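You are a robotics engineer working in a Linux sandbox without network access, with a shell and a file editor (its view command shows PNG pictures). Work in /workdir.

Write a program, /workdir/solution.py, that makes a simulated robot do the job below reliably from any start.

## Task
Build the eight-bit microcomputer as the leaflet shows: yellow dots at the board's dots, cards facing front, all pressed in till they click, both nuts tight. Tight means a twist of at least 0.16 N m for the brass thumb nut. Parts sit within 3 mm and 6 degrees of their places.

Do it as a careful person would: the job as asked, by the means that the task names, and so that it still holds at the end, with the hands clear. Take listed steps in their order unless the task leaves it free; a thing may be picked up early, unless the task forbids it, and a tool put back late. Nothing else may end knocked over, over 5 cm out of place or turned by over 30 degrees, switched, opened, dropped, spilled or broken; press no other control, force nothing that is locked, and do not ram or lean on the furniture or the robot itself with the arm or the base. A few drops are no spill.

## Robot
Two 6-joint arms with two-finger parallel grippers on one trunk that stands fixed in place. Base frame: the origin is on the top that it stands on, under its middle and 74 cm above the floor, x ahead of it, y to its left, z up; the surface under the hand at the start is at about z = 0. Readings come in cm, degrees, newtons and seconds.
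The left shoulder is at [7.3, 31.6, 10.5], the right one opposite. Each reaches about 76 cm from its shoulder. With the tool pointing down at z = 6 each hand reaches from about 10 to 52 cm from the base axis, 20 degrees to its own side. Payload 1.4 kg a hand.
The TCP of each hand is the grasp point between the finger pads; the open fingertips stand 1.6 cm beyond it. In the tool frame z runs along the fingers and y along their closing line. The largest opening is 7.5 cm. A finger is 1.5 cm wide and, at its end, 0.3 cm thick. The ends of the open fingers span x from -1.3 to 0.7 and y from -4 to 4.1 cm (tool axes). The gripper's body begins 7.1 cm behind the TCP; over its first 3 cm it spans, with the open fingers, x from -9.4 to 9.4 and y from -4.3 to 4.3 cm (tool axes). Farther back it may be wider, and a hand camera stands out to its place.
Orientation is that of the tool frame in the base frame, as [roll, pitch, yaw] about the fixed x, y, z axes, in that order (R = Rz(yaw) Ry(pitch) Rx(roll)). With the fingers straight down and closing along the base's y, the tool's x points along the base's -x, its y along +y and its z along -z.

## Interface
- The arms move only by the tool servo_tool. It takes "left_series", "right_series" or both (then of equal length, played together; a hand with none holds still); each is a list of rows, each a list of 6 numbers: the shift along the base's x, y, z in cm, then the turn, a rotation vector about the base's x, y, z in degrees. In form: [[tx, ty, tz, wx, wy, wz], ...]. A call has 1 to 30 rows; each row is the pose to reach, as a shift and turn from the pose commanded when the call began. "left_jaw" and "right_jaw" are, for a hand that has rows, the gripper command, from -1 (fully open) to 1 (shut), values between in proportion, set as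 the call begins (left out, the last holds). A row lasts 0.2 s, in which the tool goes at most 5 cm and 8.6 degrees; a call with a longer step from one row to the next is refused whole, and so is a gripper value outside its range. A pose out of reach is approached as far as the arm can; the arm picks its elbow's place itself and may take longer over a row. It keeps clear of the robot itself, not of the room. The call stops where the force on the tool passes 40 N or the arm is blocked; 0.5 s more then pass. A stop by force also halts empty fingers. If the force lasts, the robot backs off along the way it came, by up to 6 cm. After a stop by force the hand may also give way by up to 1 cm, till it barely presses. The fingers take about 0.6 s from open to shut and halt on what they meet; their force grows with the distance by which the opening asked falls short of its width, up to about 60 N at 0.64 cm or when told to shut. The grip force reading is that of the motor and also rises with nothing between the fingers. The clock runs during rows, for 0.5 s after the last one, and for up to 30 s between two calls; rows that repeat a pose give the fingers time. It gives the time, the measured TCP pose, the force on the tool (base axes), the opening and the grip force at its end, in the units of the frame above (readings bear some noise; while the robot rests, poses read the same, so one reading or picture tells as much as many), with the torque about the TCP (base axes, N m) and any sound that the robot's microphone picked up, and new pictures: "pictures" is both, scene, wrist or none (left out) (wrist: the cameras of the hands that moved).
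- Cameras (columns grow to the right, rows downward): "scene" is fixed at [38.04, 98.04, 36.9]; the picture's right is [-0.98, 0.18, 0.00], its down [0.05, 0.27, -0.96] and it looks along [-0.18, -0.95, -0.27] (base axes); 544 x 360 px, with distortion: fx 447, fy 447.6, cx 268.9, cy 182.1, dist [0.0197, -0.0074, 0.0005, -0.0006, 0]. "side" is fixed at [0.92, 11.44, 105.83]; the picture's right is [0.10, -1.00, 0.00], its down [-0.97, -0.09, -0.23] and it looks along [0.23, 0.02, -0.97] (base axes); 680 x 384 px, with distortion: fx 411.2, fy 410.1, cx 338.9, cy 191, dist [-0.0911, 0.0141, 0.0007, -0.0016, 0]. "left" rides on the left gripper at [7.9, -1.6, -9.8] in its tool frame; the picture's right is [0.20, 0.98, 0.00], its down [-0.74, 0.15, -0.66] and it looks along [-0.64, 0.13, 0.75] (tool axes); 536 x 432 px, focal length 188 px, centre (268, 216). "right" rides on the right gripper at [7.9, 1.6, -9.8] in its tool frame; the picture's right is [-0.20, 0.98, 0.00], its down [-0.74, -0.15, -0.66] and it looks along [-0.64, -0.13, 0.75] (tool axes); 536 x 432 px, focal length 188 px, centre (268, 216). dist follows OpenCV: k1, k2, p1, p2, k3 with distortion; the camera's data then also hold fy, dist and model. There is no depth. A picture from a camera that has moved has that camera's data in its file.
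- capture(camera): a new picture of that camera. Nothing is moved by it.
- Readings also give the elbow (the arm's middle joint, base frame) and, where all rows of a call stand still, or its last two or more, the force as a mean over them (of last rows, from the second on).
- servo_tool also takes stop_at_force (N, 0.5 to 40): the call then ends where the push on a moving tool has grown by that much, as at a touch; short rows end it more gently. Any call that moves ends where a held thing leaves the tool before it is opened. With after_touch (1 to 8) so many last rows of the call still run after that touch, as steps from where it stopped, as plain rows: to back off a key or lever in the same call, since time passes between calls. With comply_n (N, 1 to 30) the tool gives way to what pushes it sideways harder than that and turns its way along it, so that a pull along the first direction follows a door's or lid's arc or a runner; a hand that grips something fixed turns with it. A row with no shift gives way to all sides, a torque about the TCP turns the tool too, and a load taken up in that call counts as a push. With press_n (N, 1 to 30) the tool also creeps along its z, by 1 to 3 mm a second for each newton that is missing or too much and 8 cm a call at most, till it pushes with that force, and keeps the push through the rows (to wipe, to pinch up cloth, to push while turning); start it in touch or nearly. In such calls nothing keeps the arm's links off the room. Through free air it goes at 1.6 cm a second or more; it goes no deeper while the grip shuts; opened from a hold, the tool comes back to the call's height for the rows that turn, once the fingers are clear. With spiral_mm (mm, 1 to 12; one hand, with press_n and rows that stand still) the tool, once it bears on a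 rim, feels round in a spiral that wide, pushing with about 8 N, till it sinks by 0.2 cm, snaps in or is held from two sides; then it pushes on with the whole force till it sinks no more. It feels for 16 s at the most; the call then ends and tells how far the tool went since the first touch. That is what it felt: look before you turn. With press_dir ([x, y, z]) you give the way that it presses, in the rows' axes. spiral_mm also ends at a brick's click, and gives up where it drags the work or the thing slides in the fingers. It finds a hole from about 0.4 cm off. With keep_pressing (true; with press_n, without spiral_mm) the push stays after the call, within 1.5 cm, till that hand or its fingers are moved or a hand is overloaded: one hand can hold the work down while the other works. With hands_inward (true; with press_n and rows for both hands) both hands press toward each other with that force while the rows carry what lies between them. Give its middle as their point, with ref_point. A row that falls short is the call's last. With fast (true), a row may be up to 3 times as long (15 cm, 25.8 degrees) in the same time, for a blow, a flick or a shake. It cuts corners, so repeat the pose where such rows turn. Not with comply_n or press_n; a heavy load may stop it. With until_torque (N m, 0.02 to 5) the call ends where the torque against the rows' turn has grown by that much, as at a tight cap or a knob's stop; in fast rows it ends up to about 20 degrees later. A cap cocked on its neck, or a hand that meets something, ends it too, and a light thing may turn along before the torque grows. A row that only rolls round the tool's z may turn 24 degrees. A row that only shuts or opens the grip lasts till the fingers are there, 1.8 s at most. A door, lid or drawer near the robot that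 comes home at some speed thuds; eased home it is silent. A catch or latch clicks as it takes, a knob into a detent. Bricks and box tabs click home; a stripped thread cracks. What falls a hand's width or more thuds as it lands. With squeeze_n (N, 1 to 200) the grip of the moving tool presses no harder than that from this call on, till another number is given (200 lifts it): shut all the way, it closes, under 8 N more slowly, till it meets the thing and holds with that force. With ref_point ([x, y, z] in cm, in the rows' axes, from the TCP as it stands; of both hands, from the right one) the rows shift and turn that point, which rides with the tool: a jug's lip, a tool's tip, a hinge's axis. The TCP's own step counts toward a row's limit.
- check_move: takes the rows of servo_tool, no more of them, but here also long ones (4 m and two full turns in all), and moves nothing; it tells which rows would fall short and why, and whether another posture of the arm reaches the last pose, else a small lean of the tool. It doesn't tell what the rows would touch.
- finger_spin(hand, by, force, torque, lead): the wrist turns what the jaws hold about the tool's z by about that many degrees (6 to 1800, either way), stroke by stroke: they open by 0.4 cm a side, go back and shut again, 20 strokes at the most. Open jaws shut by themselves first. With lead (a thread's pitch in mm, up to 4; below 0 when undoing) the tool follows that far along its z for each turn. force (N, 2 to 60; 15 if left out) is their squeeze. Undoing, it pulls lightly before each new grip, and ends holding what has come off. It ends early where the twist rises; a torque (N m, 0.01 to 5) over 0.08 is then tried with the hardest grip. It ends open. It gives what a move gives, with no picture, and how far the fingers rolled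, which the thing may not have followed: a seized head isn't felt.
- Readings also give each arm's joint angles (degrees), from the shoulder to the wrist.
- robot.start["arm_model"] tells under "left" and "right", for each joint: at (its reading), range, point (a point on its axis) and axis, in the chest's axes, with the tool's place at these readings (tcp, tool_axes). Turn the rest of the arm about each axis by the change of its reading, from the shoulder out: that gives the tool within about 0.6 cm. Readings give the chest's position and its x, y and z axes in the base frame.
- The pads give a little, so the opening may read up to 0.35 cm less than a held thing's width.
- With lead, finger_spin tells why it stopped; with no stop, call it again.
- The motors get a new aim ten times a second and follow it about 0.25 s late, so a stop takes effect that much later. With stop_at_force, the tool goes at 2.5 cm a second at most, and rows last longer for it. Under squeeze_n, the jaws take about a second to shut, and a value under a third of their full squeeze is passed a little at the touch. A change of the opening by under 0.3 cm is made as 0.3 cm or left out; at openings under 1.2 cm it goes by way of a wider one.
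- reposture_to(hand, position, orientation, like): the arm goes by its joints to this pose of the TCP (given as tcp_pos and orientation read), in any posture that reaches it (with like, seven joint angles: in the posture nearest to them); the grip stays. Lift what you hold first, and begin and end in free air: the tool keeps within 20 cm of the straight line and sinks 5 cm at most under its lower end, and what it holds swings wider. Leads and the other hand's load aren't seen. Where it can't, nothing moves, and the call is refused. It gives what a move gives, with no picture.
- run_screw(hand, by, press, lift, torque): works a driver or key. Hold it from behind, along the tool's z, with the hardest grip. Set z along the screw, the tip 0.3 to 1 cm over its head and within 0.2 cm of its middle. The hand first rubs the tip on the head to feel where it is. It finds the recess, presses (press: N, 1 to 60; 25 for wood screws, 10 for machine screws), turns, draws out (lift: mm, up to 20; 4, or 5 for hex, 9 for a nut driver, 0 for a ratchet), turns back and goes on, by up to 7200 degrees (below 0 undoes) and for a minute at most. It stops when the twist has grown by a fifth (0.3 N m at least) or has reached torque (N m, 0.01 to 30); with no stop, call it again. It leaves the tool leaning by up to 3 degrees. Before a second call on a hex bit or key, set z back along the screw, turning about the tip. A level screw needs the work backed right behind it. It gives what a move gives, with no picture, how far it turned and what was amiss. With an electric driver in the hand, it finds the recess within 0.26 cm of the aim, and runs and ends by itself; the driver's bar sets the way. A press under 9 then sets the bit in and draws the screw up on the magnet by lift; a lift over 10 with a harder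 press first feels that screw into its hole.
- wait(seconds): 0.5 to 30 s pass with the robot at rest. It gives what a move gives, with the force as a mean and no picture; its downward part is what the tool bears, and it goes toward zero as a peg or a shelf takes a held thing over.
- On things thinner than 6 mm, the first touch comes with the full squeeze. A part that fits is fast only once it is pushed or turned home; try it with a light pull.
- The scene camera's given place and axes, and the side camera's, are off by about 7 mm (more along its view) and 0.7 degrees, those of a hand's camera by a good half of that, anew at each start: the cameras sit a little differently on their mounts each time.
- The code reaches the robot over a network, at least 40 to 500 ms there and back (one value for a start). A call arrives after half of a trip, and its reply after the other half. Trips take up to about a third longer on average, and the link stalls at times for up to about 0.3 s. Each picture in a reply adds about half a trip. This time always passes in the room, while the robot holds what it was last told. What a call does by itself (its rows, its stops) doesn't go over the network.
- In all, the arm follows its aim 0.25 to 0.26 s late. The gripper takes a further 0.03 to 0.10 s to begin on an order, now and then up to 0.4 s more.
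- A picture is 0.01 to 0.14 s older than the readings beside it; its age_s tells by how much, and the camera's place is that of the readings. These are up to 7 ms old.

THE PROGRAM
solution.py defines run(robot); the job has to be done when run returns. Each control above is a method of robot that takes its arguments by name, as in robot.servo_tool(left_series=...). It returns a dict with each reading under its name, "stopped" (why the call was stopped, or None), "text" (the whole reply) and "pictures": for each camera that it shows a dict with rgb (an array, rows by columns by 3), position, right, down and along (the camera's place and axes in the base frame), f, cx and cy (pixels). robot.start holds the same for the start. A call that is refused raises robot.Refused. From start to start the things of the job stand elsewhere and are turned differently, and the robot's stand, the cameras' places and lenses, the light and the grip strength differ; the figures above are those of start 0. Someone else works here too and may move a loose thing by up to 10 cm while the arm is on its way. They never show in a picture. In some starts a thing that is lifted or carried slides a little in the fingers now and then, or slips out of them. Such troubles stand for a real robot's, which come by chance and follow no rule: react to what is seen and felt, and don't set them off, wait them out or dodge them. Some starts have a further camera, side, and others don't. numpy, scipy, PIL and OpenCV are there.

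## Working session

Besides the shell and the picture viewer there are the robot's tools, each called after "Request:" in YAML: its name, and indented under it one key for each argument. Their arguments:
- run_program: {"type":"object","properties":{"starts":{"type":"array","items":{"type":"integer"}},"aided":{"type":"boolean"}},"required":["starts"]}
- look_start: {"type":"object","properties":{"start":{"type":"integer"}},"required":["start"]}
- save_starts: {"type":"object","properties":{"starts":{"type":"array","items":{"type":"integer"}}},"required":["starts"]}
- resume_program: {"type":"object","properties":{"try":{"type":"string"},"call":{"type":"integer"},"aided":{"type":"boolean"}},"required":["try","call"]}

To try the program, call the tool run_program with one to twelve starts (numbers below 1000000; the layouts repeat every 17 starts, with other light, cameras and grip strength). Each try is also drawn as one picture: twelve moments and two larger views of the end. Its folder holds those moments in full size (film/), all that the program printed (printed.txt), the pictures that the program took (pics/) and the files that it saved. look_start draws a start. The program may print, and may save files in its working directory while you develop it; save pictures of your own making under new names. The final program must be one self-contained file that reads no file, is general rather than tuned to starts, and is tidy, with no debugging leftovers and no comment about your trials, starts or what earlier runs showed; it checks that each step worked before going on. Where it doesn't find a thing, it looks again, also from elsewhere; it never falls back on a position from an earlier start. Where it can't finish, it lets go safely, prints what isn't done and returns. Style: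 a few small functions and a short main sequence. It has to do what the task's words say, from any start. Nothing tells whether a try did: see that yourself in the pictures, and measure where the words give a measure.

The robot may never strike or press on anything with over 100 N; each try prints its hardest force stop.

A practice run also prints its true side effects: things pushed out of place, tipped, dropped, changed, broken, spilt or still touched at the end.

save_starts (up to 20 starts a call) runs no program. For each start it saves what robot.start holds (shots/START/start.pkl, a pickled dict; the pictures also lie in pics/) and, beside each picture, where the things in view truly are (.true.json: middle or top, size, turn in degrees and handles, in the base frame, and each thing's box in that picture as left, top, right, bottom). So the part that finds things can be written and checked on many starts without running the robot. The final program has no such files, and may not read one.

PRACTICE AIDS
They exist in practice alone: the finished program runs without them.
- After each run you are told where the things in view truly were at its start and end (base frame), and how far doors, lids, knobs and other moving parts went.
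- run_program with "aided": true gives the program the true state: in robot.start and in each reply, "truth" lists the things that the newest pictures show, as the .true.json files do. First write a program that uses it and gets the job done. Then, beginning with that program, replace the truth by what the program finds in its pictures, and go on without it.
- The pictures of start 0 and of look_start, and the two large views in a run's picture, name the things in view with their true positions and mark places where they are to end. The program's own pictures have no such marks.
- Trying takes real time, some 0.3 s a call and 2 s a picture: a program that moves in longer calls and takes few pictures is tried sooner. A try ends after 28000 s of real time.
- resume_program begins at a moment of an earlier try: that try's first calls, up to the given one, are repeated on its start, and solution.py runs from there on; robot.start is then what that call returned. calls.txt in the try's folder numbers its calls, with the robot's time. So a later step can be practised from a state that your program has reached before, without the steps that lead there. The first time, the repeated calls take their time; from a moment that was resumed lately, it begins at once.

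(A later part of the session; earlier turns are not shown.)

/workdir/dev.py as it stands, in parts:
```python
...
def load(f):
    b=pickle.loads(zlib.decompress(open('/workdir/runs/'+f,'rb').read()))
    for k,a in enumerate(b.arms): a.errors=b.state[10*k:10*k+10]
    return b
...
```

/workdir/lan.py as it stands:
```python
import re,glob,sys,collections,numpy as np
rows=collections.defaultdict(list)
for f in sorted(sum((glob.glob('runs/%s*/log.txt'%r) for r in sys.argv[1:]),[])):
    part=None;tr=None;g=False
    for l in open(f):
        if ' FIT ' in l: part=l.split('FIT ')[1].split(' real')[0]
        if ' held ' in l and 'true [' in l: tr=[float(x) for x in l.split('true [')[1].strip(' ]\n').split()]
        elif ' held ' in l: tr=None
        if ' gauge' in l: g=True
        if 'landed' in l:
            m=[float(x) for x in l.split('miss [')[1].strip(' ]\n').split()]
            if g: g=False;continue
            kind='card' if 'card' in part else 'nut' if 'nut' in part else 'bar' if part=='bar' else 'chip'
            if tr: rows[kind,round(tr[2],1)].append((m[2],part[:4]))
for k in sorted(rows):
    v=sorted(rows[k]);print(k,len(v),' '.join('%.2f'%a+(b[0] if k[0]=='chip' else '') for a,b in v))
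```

```bash
cd /workdir && awk '/FIT processor/{f=1} /FIT first/{f=0} f' runs/033_start128/log.txt | grep -vE "hindrance|see board|held w|settle" | cut -c1-150 | head -48;  python - <<'EOF'
import pickle,numpy as np
for r,a,b,k in(('033_start128',40,130,'processor'),):
  D=pickle.load(open('runs/%s/data.pkl'%r,'rb'));last=None
  for s in D['snaps']:
    x=[(t['centre'],t['foot_top_z'],t['yaw'],t['tilt']) for t in s['truth'] if k in t['name']]
    if a<s['n']<b and x and x!=last: print(r,s['n'],x);last=x
EOF
```

```text
[41] FIT processor real 347 cpu 55
[43]  plan processor right tilt 5 [  3.37  18.74 105.42  52.34  91.04  -6.11] None 8.2s
[46]     see tray  w 0.35 q 0.37 3 [ 0.05 -0.24 -0.04 -0.06 -0.67  0.24]
[46]     see processor  w 0.12 q 0.14 [   0.63   -0.82    0.01 -179.42]
[50]  plan processor right tilt 5 [  3.03  17.88 106.69  52.16  92.11  -7.37] [ 17. -18.   0.   0.   0.  30.] 3.4s
[53]     see tray  w 0.37 q 0.40 3 [-0.21  0.09  0.08  0.1   0.26 -0.33]
[53]     see processor NOT w 0.00 q 0.00 [ 0.  0. -0. -0.]
[53] SETBACK the processor is not where it should be
[53]  recover
[56]  locate
[58]     see tray  w 0.41 q 0.51 3 [ 0.07 -0.06 -0.03 -0.13  0.33 -0.03]
[58]   found processor tray [  0.06  -4.01   0.4  176.45]
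[58] FIT processor real 372 cpu 59
[60]  plan processor right tilt 10 [ -2.41  13.83 111.57  46.25  90.3   -8.16] None 2.0s
[63]     see tray  w 0.36 q 0.41 3 [-0.01  0.09 -0.01  0.05 -0.57  0.24]
[63]     see processor  w 0.30 q 0.42 [ 0.02  0.09 -0.    0.02]
[64]  grip
[66]     see tray  w 0.34 q 0.39  [ 0.03  0.04 -0.03 -0.1  -0.07  0.05]
[66]     see processor  w 0.30 q 0.43 [ 0.    0.01 -0.    0.09]
[68]   height 0.45
[71]     see processor  w 0.19 q 0.19 [-0.14 -0.08 -0.    1.98]
[73]     see processor  w 0.19 q 0.20 [-0.01 -0.03 -0.    0.09]
[75]    grip 0.0 16.0
[75] SETBACK the fingers missed the processor
[75]  recover
[79]  locate
[81]     see tray  w 0.42 q 0.47 3 [ 0.04 -0.13  0.11  0.24  0.88 -0.02]
[81]   found processor tray [  0.06  -4.02   0.37 177.07]
[81] FIT processor real 395 cpu 63
[83]  plan processor right tilt 15 [ -2.85   9.2  117.39  40.02  89.15  -9.26] None 1.9s
[86]     see tray  w 0.35 q 0.42 3 [-0.04  0.07 -0.07 -0.17 -0.64  0.04]
[86]     see processor  w 0.30 q 0.38 [ 0.02  0.12 -0.   -0.01]
[87]  grip
[89]     see tray  w 0.33 q 0.42  [-0.    0.02 -0.05 -0.15 -0.   -0.04]
[89]     see processor  w 0.28 q 0.38 [-0.    0.02 -0.    0.57]
[91]   height 0.38
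[95]     see processor  w 0.20 q 0.22 [-0.15  0.09 -0.    0.85]
[97]     see processor  w 0.19 q 0.22 [ 0.01 -0.11  0.    1.13]
[99]    grip 0.0 21.7
[99] SETBACK the fingers missed the processor
[99]  recover
[103]  locate
[105]     see tray  w 0.42 q 0.46 3 [ 0.06 -0.16  0.12  0.23  0.66 -0.07]
[105]   found processor tray [  1.74  -4.38   0.36 172.59]
[105] FIT processor real 421 cpu 66
[107]  plan processor right tilt 5 [  0.4   18.84 105.32  52.41  91.2   -1.83] None 2.3s
[110]     see tray  w 0.37 q 0.42 3 [ 0.12  0.01 -0.04 -0.1  -0.77  0.2 ]
[110]     see processor  w 0.29 q 0.41 [ 0.01  0.07 -0.   -1.49]
033_start128 41 [([37.5, -28.9, 0.8], [0.4, 1.2], -83.0, 0)]
033_start128 46 [([37.2, -31.9, 0.8], [0.4, 1.2], -86.0, 0)]
033_start128 105 [([37.3, -30.2, 0.8], [0.4, 1.2], -91.0, 0)]
033_start128 124 [([38.8, -9.6, 4.7], [4.2, 5.1], -89.0, 2)]
033_start128 129 [([38.9, -10.1, 3.7], [3.2, 4.2], -89.0, 2)]
```

```bash
cd /workdir && awk '/FIT relay/{f=1} /FIT red/{f=0} f' runs/033_start129/log.txt | grep -E "landed|plan|height|SETB" | cut -c1-150;  awk '/FIT first/{f=1} /FIT second/{f=0} f' runs/033_start133/log.txt | grep -E "landed|plan|height|SETB" | cut -c1-150; python lan.py '033_*' 2>&1 | tail -20
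```

```text
[444]  plan relay right tilt 5 [ 36.37  -6.29 131.49  51.61  94.25  30.28] None 1.6s
[477]   landed [0.5  0.   0.36] miss [-0.03  0.21  0.08] true [0.42 0.41 0.33 0.   1.  ]
[477]   height -0.08
[496]   landed [0.   0.   0.36] miss [-0.06 -0.02  0.25] true [-0.08  0.34  0.33  0.    2.  ]
[505]   landed [0.   0.   0.36] miss [-0.01 -0.03  0.25] true [0.01 0.23 0.33 0.   2.  ]
[522]   landed [-0.    0.13  0.36] miss [ 0.01 -0.02  0.25] true [0.12 0.43 0.33 0.   1.  ]
[537]   landed [ 0.   -0.13  0.36] miss [-0.05  0.01  0.26] true [0.11 0.23 0.33 0.   2.  ]
[548]   landed [-0.13 -0.    0.36] miss [0.02 0.06 0.24] true [0.02 0.33 0.33 0.   2.  ]
[566]   landed [0.13 0.   0.36] miss [0.02 0.03 0.25] true [0.22 0.32 0.33 0.   2.  ]
[588]   landed [-0.    0.26  0.36] miss [0.05 0.03 0.24] true [0.13 0.63 0.33 0.   1.  ]
[606]   landed [ 0.   -0.26  0.36] miss [-0.03 -0.02  0.02] true [0.1  0.03 0.13 0.   1.  ]
[608] SETBACK the relay does not enter
[630]  plan relay right tilt 5 [ 35.78  -7.57 132.58  50.96  94.19  32.45] None 1.4s
[657]   landed [0.5  0.   0.36] miss [ 0.12  0.11 -0.03] true [0.71 0.19 0.33 0.   0.  ]
[657]   height 0.03
[670]   landed [-0.13  0.13  0.36] miss [-0.01  0.08  0.02] true [-0.08  0.34  0.33  0.    0.  ]
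[689]   landed [ 0.13 -0.13  0.36] miss [-0.12  0.04 -0.2 ] true [-0.    0.03  0.13  0.    0.  ]
[149]  plan first memory chip right tilt 5 [  3.92  -8.62 134.13  47.29  91.42   6.94] [ 20. -12.   0.   0.   0.   0.] 6.5s
[157]   height -0.28
[180]  plan first memory chip left tilt 5 [-70.2   45.67  63.66  65.44  93.09  17.95] None 7.9s
[189]   height 0.48
[216]   landed [0.5  0.   0.36] miss [ 0.01  0.   -0.15] true [0.52 0.17 0.33 0.   1.  ]
[216]   height 0.15
[233]   landed [0.   0.   0.36] miss [-0.06 -0.02 -0.04] true [-0.03 -0.03  0.33  0.    1.  ]
[246]   landed [0.   0.   0.36] miss [-0.04 -0.02 -0.04] true [-0.03 -0.03  0.33  0.    0.  ]
[261]   landed [ 0.   -0.13  0.36] miss [-0.01  0.13 -0.06] true [-0.03 -0.03  0.33  0.    1.  ]
[272]   landed [-0.    0.13  0.36] miss [-0.06 -0.16 -0.05] true [-0.13 -0.01  0.33  0.    0.  ]
[284]   landed [0.13 0.   0.36] miss [-0.14 -0.01 -0.05] true [-0.03 -0.03  0.33  0.    1.  ]
[295]   landed [-0.13 -0.    0.36] miss [-0.07 -0.06 -0.01] true [-0.25 -0.09  0.33  0.    1.  ]
[309]   landed [ 0.   -0.26  0.36] miss [-0.01 -0.05 -0.03] true [-0.09 -0.32  0.33  0.    1.  ]
[322]   landed [-0.    0.26  0.36] miss [ 0.08  0.03 -0.01] true [0.03 0.27 0.33 0.   1.  ]
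[324] SETBACK the first memory chip does not enter
[341]  plan first memory chip left tilt 5 [-71.06  46.72  61.81  66.53  93.15  19.17] None 1.6s
[349]   height 0.47
[375]   landed [0.5  0.   0.36] miss [-0.04  0.13 -0.15] true [ 0.44  0.29  0.33 -1.    0.  ]
[375]   height 0.15
[385]   landed [ 0.13 -0.13  0.36] miss [ 0.03 -0.07  0.  ] true [ 0.15 -0.16  0.33  0.    1.  ]
[399]   landed [-0.13  0.13  0.36] miss [0.05 0.04 0.  ] true [-0.09  0.19  0.33  0.    1.  ]
[410]   landed [-0.13 -0.13  0.36] miss [-0.01 -0.04  0.01] true [-0.17 -0.2   0.33  0.    1.  ]
[419]   landed [0.13 0.13 0.36] miss [-0.03  0.08 -0.  ] true [0.12 0.25 0.33 0.   0.  ]
[431]   landed [ 0.   -0.39  0.36] miss [ 0.02  0.01 -0.01] true [ 0.01 -0.34  0.33  0.    1.  ]
[446]   landed [-0.    0.39  0.36] miss [-0.07  0.02 -0.01] true [-0.15  0.4   0.33  0.    0.  ]
[459]   landed [0.   0.   0.36] miss [ 0.01  0.02 -0.23] true [-0.01  0.07  0.13  0.    1.  ]
Traceback (most recent call last):
  File "/workdir/lan.py", line 11, in <module>
    m=[float(x) for x in l.split('miss [')[1].strip(' ]\n').split()]
       ~~~~~^^^
ValueError: could not convert string to float: '0.01]'
```

```bash
cd /workdir; ls; wc -l src/*.py
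```

```text
__pycache__
an1.py
an2.py
ba0.py
ba1.py
ba2.py
ba3.py
ba_in.pkl
ba_out.pkl
ba_out2.pkl
build.sh
clk.py
data.py
dev.py
dev_ctx4.py
e30.py
e31.py
e32.py
e33.py
e34.py
e35.py
edit.py
ev.py
fing.py
hv.py
hv2.py
hv3.py
kin.py
kreg.py
lan.py
layouts.pkl
lib.py
log.txt
mont.py
ortho.py
pics
plantest.py
prog.py
prog_028.py
prog_029.py
prog_030.py
prog_032.py
prog_033.py
prog_broken.py
prog_ctx3.py
prog_ctx7.py
rack.py
rack_ba.pkl
reach.py
runs
shots
show.py
smoke.py
solution.py
src
src_029b
start0
stub.py
sv.py
sweep.pkl
t1.py
t10.py
t11.py
t12.py
t13.py
t14.py
t15.py
t16.py
t17.py
t18.py
t19.py
t2.py
t20.py
t21.py
t3.py
t4.py
t5.py
t6.py
t7.py
t8.py
t9.py
tr.py
tray.py
tray_ba.pkl
trk.py
v
xp.py
resume: call number = prefix calls + own calls (see calls.txt; _n is one more than own calls). Board moved 6.5cm was NOT flagged as side effect. After force stop cmd = measured pose.
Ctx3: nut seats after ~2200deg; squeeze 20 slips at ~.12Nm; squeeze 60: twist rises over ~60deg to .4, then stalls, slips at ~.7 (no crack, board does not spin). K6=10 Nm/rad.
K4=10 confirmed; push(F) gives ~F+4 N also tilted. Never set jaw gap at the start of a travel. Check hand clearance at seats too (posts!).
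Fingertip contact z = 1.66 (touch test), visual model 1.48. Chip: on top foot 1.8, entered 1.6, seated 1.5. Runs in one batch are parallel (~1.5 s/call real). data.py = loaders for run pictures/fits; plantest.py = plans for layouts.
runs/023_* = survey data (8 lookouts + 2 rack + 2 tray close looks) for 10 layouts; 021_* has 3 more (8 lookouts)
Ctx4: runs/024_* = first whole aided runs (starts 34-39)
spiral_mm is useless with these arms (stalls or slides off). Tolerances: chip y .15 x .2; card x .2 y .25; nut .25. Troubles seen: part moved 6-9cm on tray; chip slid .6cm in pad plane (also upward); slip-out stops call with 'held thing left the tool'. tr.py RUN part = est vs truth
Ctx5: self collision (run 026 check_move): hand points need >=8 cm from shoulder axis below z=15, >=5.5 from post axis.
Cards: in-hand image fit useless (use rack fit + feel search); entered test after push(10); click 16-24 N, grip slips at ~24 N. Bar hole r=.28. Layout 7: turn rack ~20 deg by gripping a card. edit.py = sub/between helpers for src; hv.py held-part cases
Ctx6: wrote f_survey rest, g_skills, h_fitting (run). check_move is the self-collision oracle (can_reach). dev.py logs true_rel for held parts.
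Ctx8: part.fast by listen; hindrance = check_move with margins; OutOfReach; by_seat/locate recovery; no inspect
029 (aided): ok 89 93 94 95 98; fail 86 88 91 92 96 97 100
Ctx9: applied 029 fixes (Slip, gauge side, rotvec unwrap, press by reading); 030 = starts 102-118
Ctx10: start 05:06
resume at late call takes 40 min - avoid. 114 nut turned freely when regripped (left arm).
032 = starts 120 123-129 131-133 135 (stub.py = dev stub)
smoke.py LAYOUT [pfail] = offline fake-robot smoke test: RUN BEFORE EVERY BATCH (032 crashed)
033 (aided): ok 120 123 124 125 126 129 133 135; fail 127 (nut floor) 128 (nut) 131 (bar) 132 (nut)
  107 src/a_geo.py
  175 src/b_vision.py
  143 src/c_kit.py
  244 src/d_arm.py
  184 src/e_bench.py
  226 src/f_survey.py
  215 src/g_skills.py
  279 src/h_fitting.py
 1573 total
```

```bash
cd /workdir; cat src/a_geo.py src/c_kit.py src/d_arm.py
```

```text
"""Builds the eight-bit microcomputer: seven chips, five cards, the hold-down bar and two nuts.

The arms' readings are too coarse for the fits, so each hand's camera matches solid models of the
kit to its pictures and steers the held part against the board in the same picture.
Lengths are in cm, angles in degrees, forces in N; poses are 4 x 4 matrices.
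"""
import re
from collections import Counter, namedtuple
from contextlib import suppress
from copy import copy
from itertools import product

import cv2
import numpy as np
from numpy.linalg import inv, norm
from scipy.optimize import linear_sum_assignment
from scipy.spatial.transform import Rotation


class Setback(Exception):
    """A step did not work out."""


class OutOfReach(Setback):
    """An arm fell short of its rows, so its commanded pose is no longer known."""


class Slip(Setback):
    """What the fingers held has left them."""


# ---------------------------------------------------------------- poses and solids

def pose(shift=(0, 0, 0), turn=(0, 0, 0)):
    T = np.eye(4)
    T[:3, :3] = cv2.Rodrigues(np.radians(np.array(turn, float)))[0]
    T[:3, 3] = shift
    return T


def flat(x, y, yaw=0, z=0):
    """A pose, or an array of poses, turned about the vertical."""
    x, y, c, s, z, one = np.broadcast_arrays(x, y, np.cos(np.radians(yaw)), np.sin(np.radians(yaw)), z, 1.0)
    nil = 0 * one
    return np.stack([c, -s, nil, x, s, c, nil, y, nil, nil, one, z, nil, nil, nil, one], -1).reshape(*x.shape, 4, 4)


def up(height):
    return pose([0, 0, height])


def split(T):
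    """Shift and rotation vector of a pose."""
    return np.r_[T[:3, 3], Rotation.from_matrix(T[:3, :3]).as_rotvec(degrees=True)]


def yaw_of(T):
    return np.degrees(np.arctan2(T[1, 0], T[0, 0]))


def apply(T, points):
    return np.asarray(points, float) @ T[:3, :3].T + T[:3, 3]


def unit(v):
    return v / (norm(v, axis=-1, keepdims=True) + 1e-9)


def grid(*axes):
    return np.stack(np.meshgrid(*axes, indexing="ij"), -1).reshape(-1, len(axes)).astype(float)


def steps(reach, step):
    return step * np.arange(-round(reach / step), round(reach / step) + 1)


def around(T, reach, step, turns=(0,)):
    """Poses beside T, within reach of it either way and turned about the vertical."""
    x, y, yaw = grid(steps(reach, step), steps(reach, step), turns).T
    return flat(T[0, 3] + x, T[1, 3] + y, yaw) @ flat(-T[0, 3], -T[1, 3]) @ T


def outside(points, lows, highs):
    """How far points lie outside the boxes that have these corners."""
    return np.maximum(lows - points[:, None], points[:, None] - highs).max(2).min(1)


def prism(ring, low, high, colour):
    """A convex solid: its lower ring of corners, its upper one and its colour."""
    return np.c_[ring, np.full(len(ring), low)], np.c_[ring, np.full(len(ring), high)], colour


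def box(x, y, length, width, low, high, colour=(0, 0, 0)):
    ring = np.array([[-1, -1], [1, -1], [1, 1], [-1, 1]]) * [length / 2, width / 2]
    return prism(ring + [x, y], low, high, colour)


def disc(x, y, radius, low, high, colour, sides=10, twist=0):
    angle = np.radians(np.arange(sides) * 360 / sides + twist)
    ring = np.c_[np.cos(angle), np.sin(angle)] * radius * (1 + 3.3 / sides ** 2)
    return prism(ring + [x, y], low, high, colour)


def moved(solids, T):
    return [(apply(T, low), apply(T, high), colour) for low, high, colour in solids]


# ---------------------------------------------------------------- the kit, as the leaflet shows it

GREEN, BLACK, IVORY, YELLOW = (44, 83, 51), (50, 45, 40), (165, 152, 127), (207, 180, 70)
STEEL, BRASS, GOLD, WOOD = (135, 133, 130), (125, 90, 30), (170, 130, 65), (115, 80, 52)
BEIGE, FINGER = (178, 163, 146), (55, 52, 50)
PCB_TOP, SOCKET_TOP, SLOT_TOP, SHOULDER, STUD_TOP = 1.4, 1.83, 2.6, 8.0, 9.8
SLOT_X, POST_Y, TRAY_FLOOR, RACK_FLOOR = -6.2, 8.2, 0.4, 0.8
# name, colour, the body's length, width and top; the socket's x, y, length, width and contact row
CHIPS = [("processor", (202, 187, 159), 5.2, 1.53, 0.8, 5.8, 6.2, 5.35, 2.05, 0.762),
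         ("first memory chip", BLACK, 3.7, 1.38, 0.8, 3.0, 2.2, 3.83, 2.05, 0.762),
         ("second memory chip", BLACK, 3.7, 1.38, 0.8, 8.8, 2.2, 3.83, 2.05, 0.762),
         ("window chip", (122, 114, 112), 3.7, 1.52, 0.8, 3.0, -1.8, 3.83, 2.05, 0.762),
         ("timer", (111, 65, 100), 3.17, 1.53, 0.8, 8.8, -1.8, 3.32, 2.05, 0.762),
         ("clock", SILVER, 2.0, 1.4, 0.9, 3.0, -6.0, 2.06, 1.33, 0.381),
         ("relay", (43, 66, 120), 2.0, 1.5, 1.9, 8.8, -6.0, 2.06, 1.57, 0.508)]
# name, colour, the slot's y
CARDS = [("red card", (110, 40, 36), 5.2), ("yellow card", (160, 122, 31), 2.6), ("blue card", (44, 57, 90), 0),
         ("white card", (150, 135, 120), -2.6), ("black card", (41, 37, 34), -5.2)]
# How far the mouth of its seat lies above a part's place, how far it must sink under what light push to have entered,
# its play, and a spot beside the mouth (with its height) on which it can be set to learn how it sits in the hand.
Seating = namedtuple("Seating", "depth entry nudge play rest")
SEATING = {"chip": Seating(0.36, 0.065, 8, 0.13, (0.5, 0, 0)), "card": Seating(0.8, 0.11, 10, 0.22, (1.2, 0, 0)),
           "bar": Seating(1.8, 0.25, 2, 0.22, (0.6, 0, 0)), "nut": Seating(0.8, 0.15, 2, 0.2, (0, 2.8, -0.8))}
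# A tight nut's twist in N m, the least that it turns on its way down the stud, and one step of a stroke.
TIGHT, THREAD, TURN = 0.42, 1850, 6
FINGERTIP = np.array([0.07, 0, 1.66])


def hold(height, yaw, tilt, back=0):
    """The tool in a part's frame: fingertips at that height, tilted about their closing line."""
    lift = 0.3 * abs(np.sin(np.radians(tilt)))
    return flat(0, 0, yaw, height + lift) @ pose([-back, 0, 0], [0, 180 + tilt, 0]) @ pose(-FINGERTIP)


class Thing:
    """Something with a shape, whose pose is kept relative to its host: a stand, a hand or the table."""

    def __init__(self, name, solids, colour, step=0.3):
        self.name, self.solids, self.colour, self.step = name, solids, colour, step
        self.model, self.looks = Model(solids, step), {}
        self.host = self.local = None
        corners = [np.vstack(solid[:2]) for solid in solids]
        self.lows, self.highs = np.array([c.min(0) for c in corners]), np.array([c.max(0) for c in corners])
        self.peaks = np.vstack([high for _, high, _ in solids])

    @property
    def pose(self):
        return self.local if self.host is None else self.host.pose @ self.local

    def put(self, T, host=None):
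        self.host, self.local = host, T if host is None else inv(host.pose) @ T

    def likeness(self, image, hidden, poses, ground=TABLE, grain=None):
        if (ground, grain) not in self.looks:
            self.looks[ground, grain] = swatches(self.solids, grain or 2 * self.step, ground)
        return likeness(image, hidden, self.looks[ground, grain], poses)

    def distance(self, points):
        return outside(apply(inv(self.pose), points), self.lows, self.highs)


class Part(Thing):
    """A thing to be fitted: its seat on the board, how it goes in and how it is held."""

    def __init__(self, name, kind, solids, seat, width, height, yaws, turns=(0,)):
        super().__init__(name, solids, solids[0][2], {"chip": 0.1, "card": 0.2}.get(kind, 0.16))
        self.kind, self.seat, self.width, self.height, self.yaws, self.turns = kind, seat, width, height, yaws, turns
        self.depth, self.entry, self.nudge, self.play, self.rest, self.clicks = *SEATING[kind], kind in ("chip", "card")
        self.top, self.mark = self.highs[:, 2].max(), solids[1][1].mean(0)
        self.source, self.chosen, self.failed, self.landings, self.turned = None, [], Counter(), 0, 0
        self.fast = self.done = False

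    def slack(self, rise):
        """How freely a fit may shift and turn it while it lies at rest."""
        lean = {"card": 3, "bar": 1}.get(self.kind, 0.1)
        return 0.5, 0.5, rise, lean, 0.1, 0.01 if self.kind == "nut" else 4

    def pads(self):
        """While it is held: an upright frame on the part, at the fingertips, with y along their closing line."""
        tips = inv(self.local) @ pose(FINGERTIP)
        return flat(*tips[:2, 3], np.degrees(np.arctan2(-tips[0, 1], tips[1, 1])), self.height)


class Rack(Thing):
    """The block in which the cards stand, in any order. They hide most of it, so their colours count too."""

    def __init__(self, cards):
        super().__init__("rack", [box(0, 0, 11.2, 21.2, 0, 1.6, WOOD)], WOOD)
        self.cards, self.home = cards, None
        self.slots = flat(0, steps(8.4, 4.2), 0, RACK_FLOOR) @ pose(turn=[2.3, 0, 0])

    def tabs(self, image, hidden, poses):
        """The likeness of each card that is still to be taken, in each slot, at each pose of the rack."""
        places = (poses @ self.slots[:, None]).reshape(-1, 4, 4)
        return np.reshape([card.likeness(image, hidden, places, None) for card in self.cards if card.host in (None, self)],
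                          (-1, len(self.slots), len(poses)))

    def likeness(self, image, hidden, poses, *_):
        tabs = self.tabs(image, hidden, poses).max(1)
        return (super().likeness(image, hidden, poses) ** 3 * tabs.prod(0)) ** (1 / (3 + len(tabs)))


def make_board():
    solids = [box(0, 0, 25.6, 19.2, 1.14, 1.18, STEEL), box(0, 0, 24.55, 18.35, 1.18, PCB_TOP, GREEN)]
    solids += [box(SLOT_X, y, 7.65, 1.21, PCB_TOP, SLOT_TOP, IVORY) for _, _, y in CARDS]
    for *_, x, y, length, width, row in CHIPS:
        solids += [box(x, y, length, width, PCB_TOP, SOCKET_TOP, BLACK),
                   disc(x - length / 2 - 0.51, y, 0.255, PCB_TOP, PCB_TOP + 0.01, YELLOW, 8)]
        solids += [box(x, y + s * row, length - 0.31, 0.38, SOCKET_TOP, SOCKET_TOP + 0.01, GOLD) for s in (-1, 1)]
    for y in (POST_Y, -POST_Y):
        solids += [disc(SLOT_X, y, 0.42, PCB_TOP, SHOULDER, BRASS, 6, 30),
                   disc(SLOT_X, y, 0.2, SHOULDER, STUD_TOP, STEEL, 8)]
    return Thing("board", solids, GREEN)


def make_tray():
    solids = [box(0, 0, 17.8, 25.8, 0, TRAY_FLOOR, BEIGE)]
    for s in (-1, 1):
        solids += [box(s * 8.75, 0, 0.3, 25.8, TRAY_FLOOR, 0.95, BEIGE), box(0, s * 12.75, 17.2, 0.3, TRAY_FLOOR, 0.95, BEIGE)]
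    return Thing("tray", solids, BEIGE)


def make_parts():
    """The parts in the leaflet's order. A part's frame stands at the middle of its underside."""
    parts = []
    for name, colour, length, width, top, x, y, *_ in CHIPS:
        solids = [box(0, 0, length, width, 0.4, top, colour), disc(0.33 - length / 2, 0, 0.25, top, top + 0.01, YELLOW)]
        if name in ("processor", "timer"):
            solids.append(box(-0.2, 0, 1, 0.95, top, top + 0.03, GOLD))
        parts.append(Part(name, "chip", solids, flat(x, y, 0, SOCKET_TOP - 0.36), length,
                          max(0.42, top - 0.9), (90, -90)))
    for name, colour, y in CARDS:
        solids = [box(0, 0, 9.2, 0.16, 0.8, 6.1, colour), box(0, 0, 4.2, 0.8, 5.2, 6.2, colour),
                  box(0, 0, 6.4, 0.16, 0, 0.8, GOLD)]
        parts.append(Part(name, "card", solids, flat(SLOT_X, y, 0, SLOT_TOP - 0.8), 0.8, 4.9, (0, 180)))
    solids = [box(0, 0, 1.8, 18.6, 0, 1, SILVER)] + [disc(0, y, 0.28, 1, 1.01, BLACK, 20) for y in (POST_Y, -POST_Y)]
    parts.append(Part("bar", "bar", solids, flat(SLOT_X, 0, 0, SHOULDER), 1.8, 0.3, (90, -90), (0, 180)))
    for name, y in (("back nut", POST_Y), ("front nut", -POST_Y)):
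        solids = [disc(0, 0, 1.17, 0.5, 1.3, (155, 112, 36), 16), disc(0, 0, 0.22, 1.3, 1.31, BLACK, 8)]
        parts.append(Part(name, "nut", solids, flat(SLOT_X, y, 0, SHOULDER + 1), 2.34, 0.45, range(0, 360, 30), range(0, 360, 15)))
    return parts


# ---------------------------------------------------------------- the arms

SHOULDERS = {"left": np.array([6, 30, 10.5]), "right": np.array([6, -30, 10.5])}
MOUNTS = {"left": pose([7.9, -1.6, -9.8], [-34.37, -27.97, 74.67]),
          "right": pose([7.9, 1.6, -9.8], [-29.58, -36.22, 96.78])}
LINKS = np.array([[2, 0, 0], [0, 0, 26.4], [-6, 0, 24.5], [0, 0, 7.4], [0, 0, 0], [4.4, 16.63, 0]])
AXES, FLANGE = np.eye(3)[[2, 1, 1, 1, 0, 1]], pose(turn=[-90, 0, 0])
LOWEST, HIGHEST = np.array([-140, -88, 22, -88, 15, -118]), np.array([140, 118, 175, 88, 165, 118])
# How far a joint trails its command by friction, either way, and by weight; its stiffness in N cm a degree.
FRICTION, DROOP = np.array([0.48, 1.35, 0.85, 0.7, 0.65, 0.8]), np.array([0, 0, -0.5, -0.15, 0, 0])
STIFFNESS = np.radians([8000, 8000, 8000, 1000, 1000, 1000])


def chain(side, q):
    """The frames of the six joints and of the tool."""
    frames = [pose(SHOULDERS[side])]
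    for axis, link, angle in zip(AXES, LINKS, q):
        frames.append(frames[-1] @ pose(turn=axis * angle) @ pose(link))
    return frames[:6] + [frames[6] @ FLANGE]


def joints_for(side, T):
    """The joint angles for tool poses."""
    wrist = T[..., :3, :] @ [-4.4, 0, -16.63, 1] - SHOULDERS[side]
    swing = np.arctan2(wrist[..., 1], wrist[..., 0])
    back = Rotation.from_rotvec(-swing.reshape(-1, 1) * AXES[0]).as_matrix().reshape(*swing.shape, 3, 3)
    M = back @ T[..., :3, :3] @ FLANGE[:3, :3].T
    pitch = np.arctan2(-M[..., 0, 1], -M[..., 2, 1]) + np.pi
    r, z = norm(wrist[..., :2], axis=-1) - 2 - 7.4 * np.sin(pitch), wrist[..., 2] - 7.4 * np.cos(pitch)
    upper, fore = 26.4, np.hypot(6, 24.5)
    bend = np.arccos(np.clip((r * r + z * z - upper ** 2 - fore ** 2) / (2 * upper * fore), -1, 1))
    shoulder = np.arctan2(r, z) - np.arctan2(fore * np.sin(bend), upper + fore * np.cos(bend))
    elbow = bend + np.arctan2(6, 24.5)
    return np.degrees(np.stack([swing, shoulder, elbow, pitch - shoulder - elbow, np.arccos(np.clip(M[..., 1, 1], -1, 1)),
                                np.arctan2(M[..., 1, 0], -M[..., 1, 2])], -1))


def room(q):
    """How far joint angles stay inside their limits."""
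    return (np.minimum(q - LOWEST, HIGHEST - q) / [1, 1, 2, 1, 1, 1]).min(-1)


def levers(side, q, point):
    """Each joint's torque for a downward unit force at a point of the tool."""
    *joints, tool = chain(side, q)
    return np.array([-np.cross(T[:3, :3] @ axis, apply(tool, point) - T[:3, 3])[2] for T, axis in zip(joints, AXES)])


def fingers(gap, bulk=0.0):
    def ring(s, x0, x1, y0, y1, z):
        return np.array([[x, s * (gap / 2 + y), z] for x, y in ((x0, y0), (x1, y0), (x1, y1), (x0, y1))])[::s]
    return [(ring(s, -4.5, 0.61 + bulk / 5, 0.18, 1.31 + bulk, -3), ring(s, -0.56, 0.71, -0.02, 0.2, 1.48), FINGER)
            for s in (1, -1)]


class Arm:
    """One arm with its camera. Its pose is what the readings tell, set right by the errors learnt so far."""

    def __init__(self, robot, side, errors):
        self.robot, self.side, self.mount = robot, side, MOUNTS[side]
        self.errors, self.bias = errors, np.zeros(6)
        self.held, self.work, self.gain = None, None, np.float32(1)
        self.note(robot.start)
        self.aim = self.read

    def note(self, reply):
        T = pose(reply[self.side + "_tcp_pos"])
        T[:3, :3] = Rotation.from_euler("xyz", reply[self.side + "_orientation"], degrees=True).as_matrix()
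        self.read, self.gap = joints_for(self.side, T), reply[self.side + "_finger_gap"]
        self.force, self.twist = reply[self.side + "_ft_force"][2], reply[self.side + "_wrist_torque"][2]
        self.listen(reply)

    def listen(self, reply):
        """A click tells that the part at work has gone home, a pop that it has come out again."""
        heard = reply["text"].partition("heard:")[2]
        if self.work and self.work.clicks and re.search("snap|click|pop", heard):
            self.work.fast = "pop" not in heard

    def skew(self, q, errors):
        """True joint angles less their readings: offsets, and sag under the hand's weight."""
        return errors[:6] + np.r_[0, errors[6:], 0] * levers(self.side, q, [-4.4, 0, -13]) / 30

    @property
    def pose(self):
        return self.tool_at(self.read)

    @property
    def camera(self):
        return self.pose @ self.mount

    def tool_at(self, q):
        return chain(self.side, q + self.skew(q, self.errors))[-1]

    def solve(self, T):
        """The joint readings at which the tool truly has this pose."""
        q = joints_for(self.side, T)
        return q - self.skew(q - self.skew(q, self.errors), self.errors)

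    def strain(self, T, lift):
        """What it costs to work at these tool poses and lift from them; endless where it can't be done."""
        spare = np.minimum(*(room(joints_for(self.side, up(z) @ T) - self.errors[:6]) for z in (0, lift)))
        return np.where(spare > 3, np.maximum(10 - spare, 0) ** 2 * 0.6, np.inf)

    def series(self, aims):
        """The rows that take the command on through these joint readings."""
        now, *poses = (chain(self.side, q)[-1] for q in [self.aim, *aims])
        rows = [np.zeros(6)]
        for T in poses:
            turn = split(T @ inv(now))[3:]
            turn = min((turn, turn - 360 * unit(turn)), key=lambda way: norm(way - rows[-1][3:]))
            rows.append(np.r_[T[:3, 3] - now[:3, 3], turn])
        return {self.side + "_series": np.array(rows[1:]).tolist()}

    def hindrance(self, T):
        """What it costs that the robot's body or a joint's end is near at a tool pose; endless where it is in the way."""
        shifts = [(0, 0, -0.6)] + [(x, y, z) for z in (-1.3, 2) for x, y in ((1, 0), (0, 1), (-1, 0), (0, -1))]
        near = [self.solve(pose(shift) @ T) + DROOP for shift in shifts]
        aims = [*np.linspace(self.aim, self.solve(up(4) @ T), 7)[1:], *near]
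        text = self.robot.check_move(**self.series(np.clip(aims, LOWEST + 1, HIGHEST - 1)))["text"]
        short = [int(row) for rows in re.findall(r"short: row ([\d, ]+)", text) for row in rows.split(",")]
        return np.inf if 7 in short else 9 * (sum(row > 5 for row in short) + np.sum(room(np.array(near)) < 2))

    def play(self, aims, **options):
        """Commands these joint readings, one to a row."""
        aims, text = np.clip(aims, LOWEST + 0.3, HIGHEST - 0.3), ""
        for batch in np.split(aims, range(24, len(aims), 24)):
            reply = self.robot.servo_tool(**self.series(batch), **options)
            self.aim, text = batch[-1], text + reply["text"]
            self.note(reply)
            if reply["stopped"]:
                self.aim = self.read
                if "until_torque" in options and "torque" in reply["stopped"]:
                    return
                raise (Slip if "left the tool" in reply["stopped"] else Setback)("the %s arm was %s" % (self.side, reply["stopped"]))
            if self.held and self.gap < self.held.width - 0.4:
                raise Slip("the %s slipped out" % self.held.name)
        if "out of reach" in text:
            raise OutOfReach("the %s arm fell short" % self.side)

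    def resync(self):
        """Makes the commanded pose known again; for free air only."""
        T = chain(self.side, self.read)[-1]
        angles = Rotation.from_matrix(T[:3, :3]).as_euler("xyz", degrees=True)
        with suppress(self.robot.Refused):
            reply = self.robot.reposture_to(hand=self.side, position=T[:3, 3].tolist(), orientation=angles.tolist())
            self.aim, self.bias = self.read, np.zeros(6)
            self.note(reply)

    def between(self, a, b, pace):
        A, B = chain(self.side, a)[-1], chain(self.side, b)[-1]
        count = int(max(norm(B[:3, 3] - A[:3, 3]) * 1.2 / pace, np.abs(b - a).max() / pace / 1.5,
                        norm(split(B @ inv(A))[3:]) / pace / 1.5)) + 1
        return list(np.linspace(a, b, count + 1)[1:])

    def follow(self, path, pace=3, **options):
        """Moves through joint readings, with the command ahead of each joint by its friction."""
        last, lead, aims = self.read, self.aim - self.read - DROOP, [self.aim]
        for goal in path:
            for q in self.between(last, goal, pace):
                lead = np.clip(lead + 10 * (q - last), -FRICTION, FRICTION)
                aims += self.between(aims[-1], q + DROOP + lead, 3.6)
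                last = q
        self.play(aims[1:] + aims[-1:], **options)

    def travel(self, path):
        """Follows a path through free air, where falling a little short does no harm."""
        try:
            self.follow(path)
        except OutOfReach:
            self.resync()

    def go(self, T, pace=1.5, **options):
        """Moves the tool along a straight line."""
        start = self.pose
        step = split(inv(start) @ T)
        count = int(max(norm(step[:3]), norm(step[3:]) / 3) / pace) + 1
        self.follow([self.solve(start @ pose(step[:3] * k / count, step[3:] * k / count))
                     for k in range(1, count + 1)], pace, **options)

    def downward(self, T):
        return self.solve(up(-0.5) @ T) - self.solve(up(0.5) @ T)

    def settle(self, T, point, within):
        """Brings a point of the tool exactly to its place at T, by short run-ups from above."""
        goal, down = self.solve(T), self.downward(T)
        way = np.where(down < 0, -1, 1)
        for attempt in range(10):
            miss = apply(self.pose, point) - apply(T, point)
            if attempt and norm(miss * [1, 1, 0.4]) < within * (1 + attempt / 10) and norm(split(inv(T) @ self.pose)[3:]) < 1:
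                break
            if attempt:
                self.bias = self.bias + np.clip((goal - self.read) / min(attempt, 2), -1.5, 1.5)
            if np.abs(self.bias).max() > 3:
                self.bias = np.zeros(6)
                raise Setback("something is in the %s arm's way" % self.side)
            end = goal + DROOP + way * FRICTION + self.bias
            back = end - way * (2 * FRICTION + 0.7) - 0.3 * down
            self.play(self.between(self.aim, back, 2) + list(np.linspace(back, end, 5)) + [end])

    def lower(self, depth):
        """Goes on straight down from a settled pose; what it meets is pressed only lightly."""
        end = self.aim + self.solve(up(-depth) @ self.pose) - self.read
        self.play(list(np.linspace(self.aim, end, int(depth / 0.25) + 2)[1:]) + [end])

    def push(self, force, point=FINGERTIP):
        """Presses straight down on what the tool touches, with nothing to the sides; 0 lets the arm go slack."""
        torque = force * levers(self.side, self.read, point)
        end = self.read + DROOP + torque / STIFFNESS + (force > 0) * np.clip(self.downward(self.pose) * 5, -1, 1) * FRICTION
        self.play(self.between(self.aim, end, 0.7) + [end])

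    def jaws(self, gap, squeeze=200):
        self.play([self.aim] * (7 if gap == 0 else 4), squeeze_n=squeeze, **{self.side + "_jaw": 1 - min(gap, 7.5) / 3.75})

    def snap(self):
        reply = self.robot.capture(camera=self.side)
        self.image = reply["pictures"][self.side]["rgb"] * self.gain
        self.listen(reply)

    def hidden(self, solids=()):
        """The pixels that the hand, and these solids in its frame, cover."""
        mask = np.zeros((432, 536), np.uint8)
        mask[FREE_ROWS:] = 1
        for low, high, _ in moved(fingers(self.gap, 0.5) + list(solids), inv(self.mount)):
            cv2.fillConvexPoly(mask, cv2.convexHull(pixels(np.vstack([low, high])).round().astype(np.int32)), 1)
        return cv2.dilate(mask, np.ones((5, 5), np.uint8))

    def calibrate(self, views):
        """Learns the camera's colour cast from the blue table, and its seat from where it shows the fingers."""
        colours = np.array([view.image[:FREE_ROWS:3, ::3] for view in views]).reshape(-1, 3)
        blueness = (colours[:, 2] + 20) / (colours[:, 0] + 20)
        self.gain = np.float32(TABLE / np.median(colours[blueness > np.percentile(blueness, 75)], 0))
        image = np.mean([view.image for view in views], 0) * self.gain
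        model, nothing = Model(fingers(self.gap), 0.15), np.zeros(image.shape[:2], np.uint8)
        fits = [track(image, nothing, model, inv(self.mount) @ flat(x, y), (0.3, 0.3, 0.3, 0.05, 0.05, 0.05), WIDE)
                for x, y in grid(steps(0.6, 0.6), steps(0.6, 0.6))]
        self.mount = inv(max(fits, key=lambda fit: fit[1])[0])
        for view in views:
            view.image, view.mount = view.image * self.gain, self.mount

    def lowest(self):
        """The height of the fingertips' lowest corner."""
        return apply(self.pose, grid([-0.56, 0.71], [-self.gap / 2, self.gap / 2], FINGERTIP[2:]))[:, 2].min()
```

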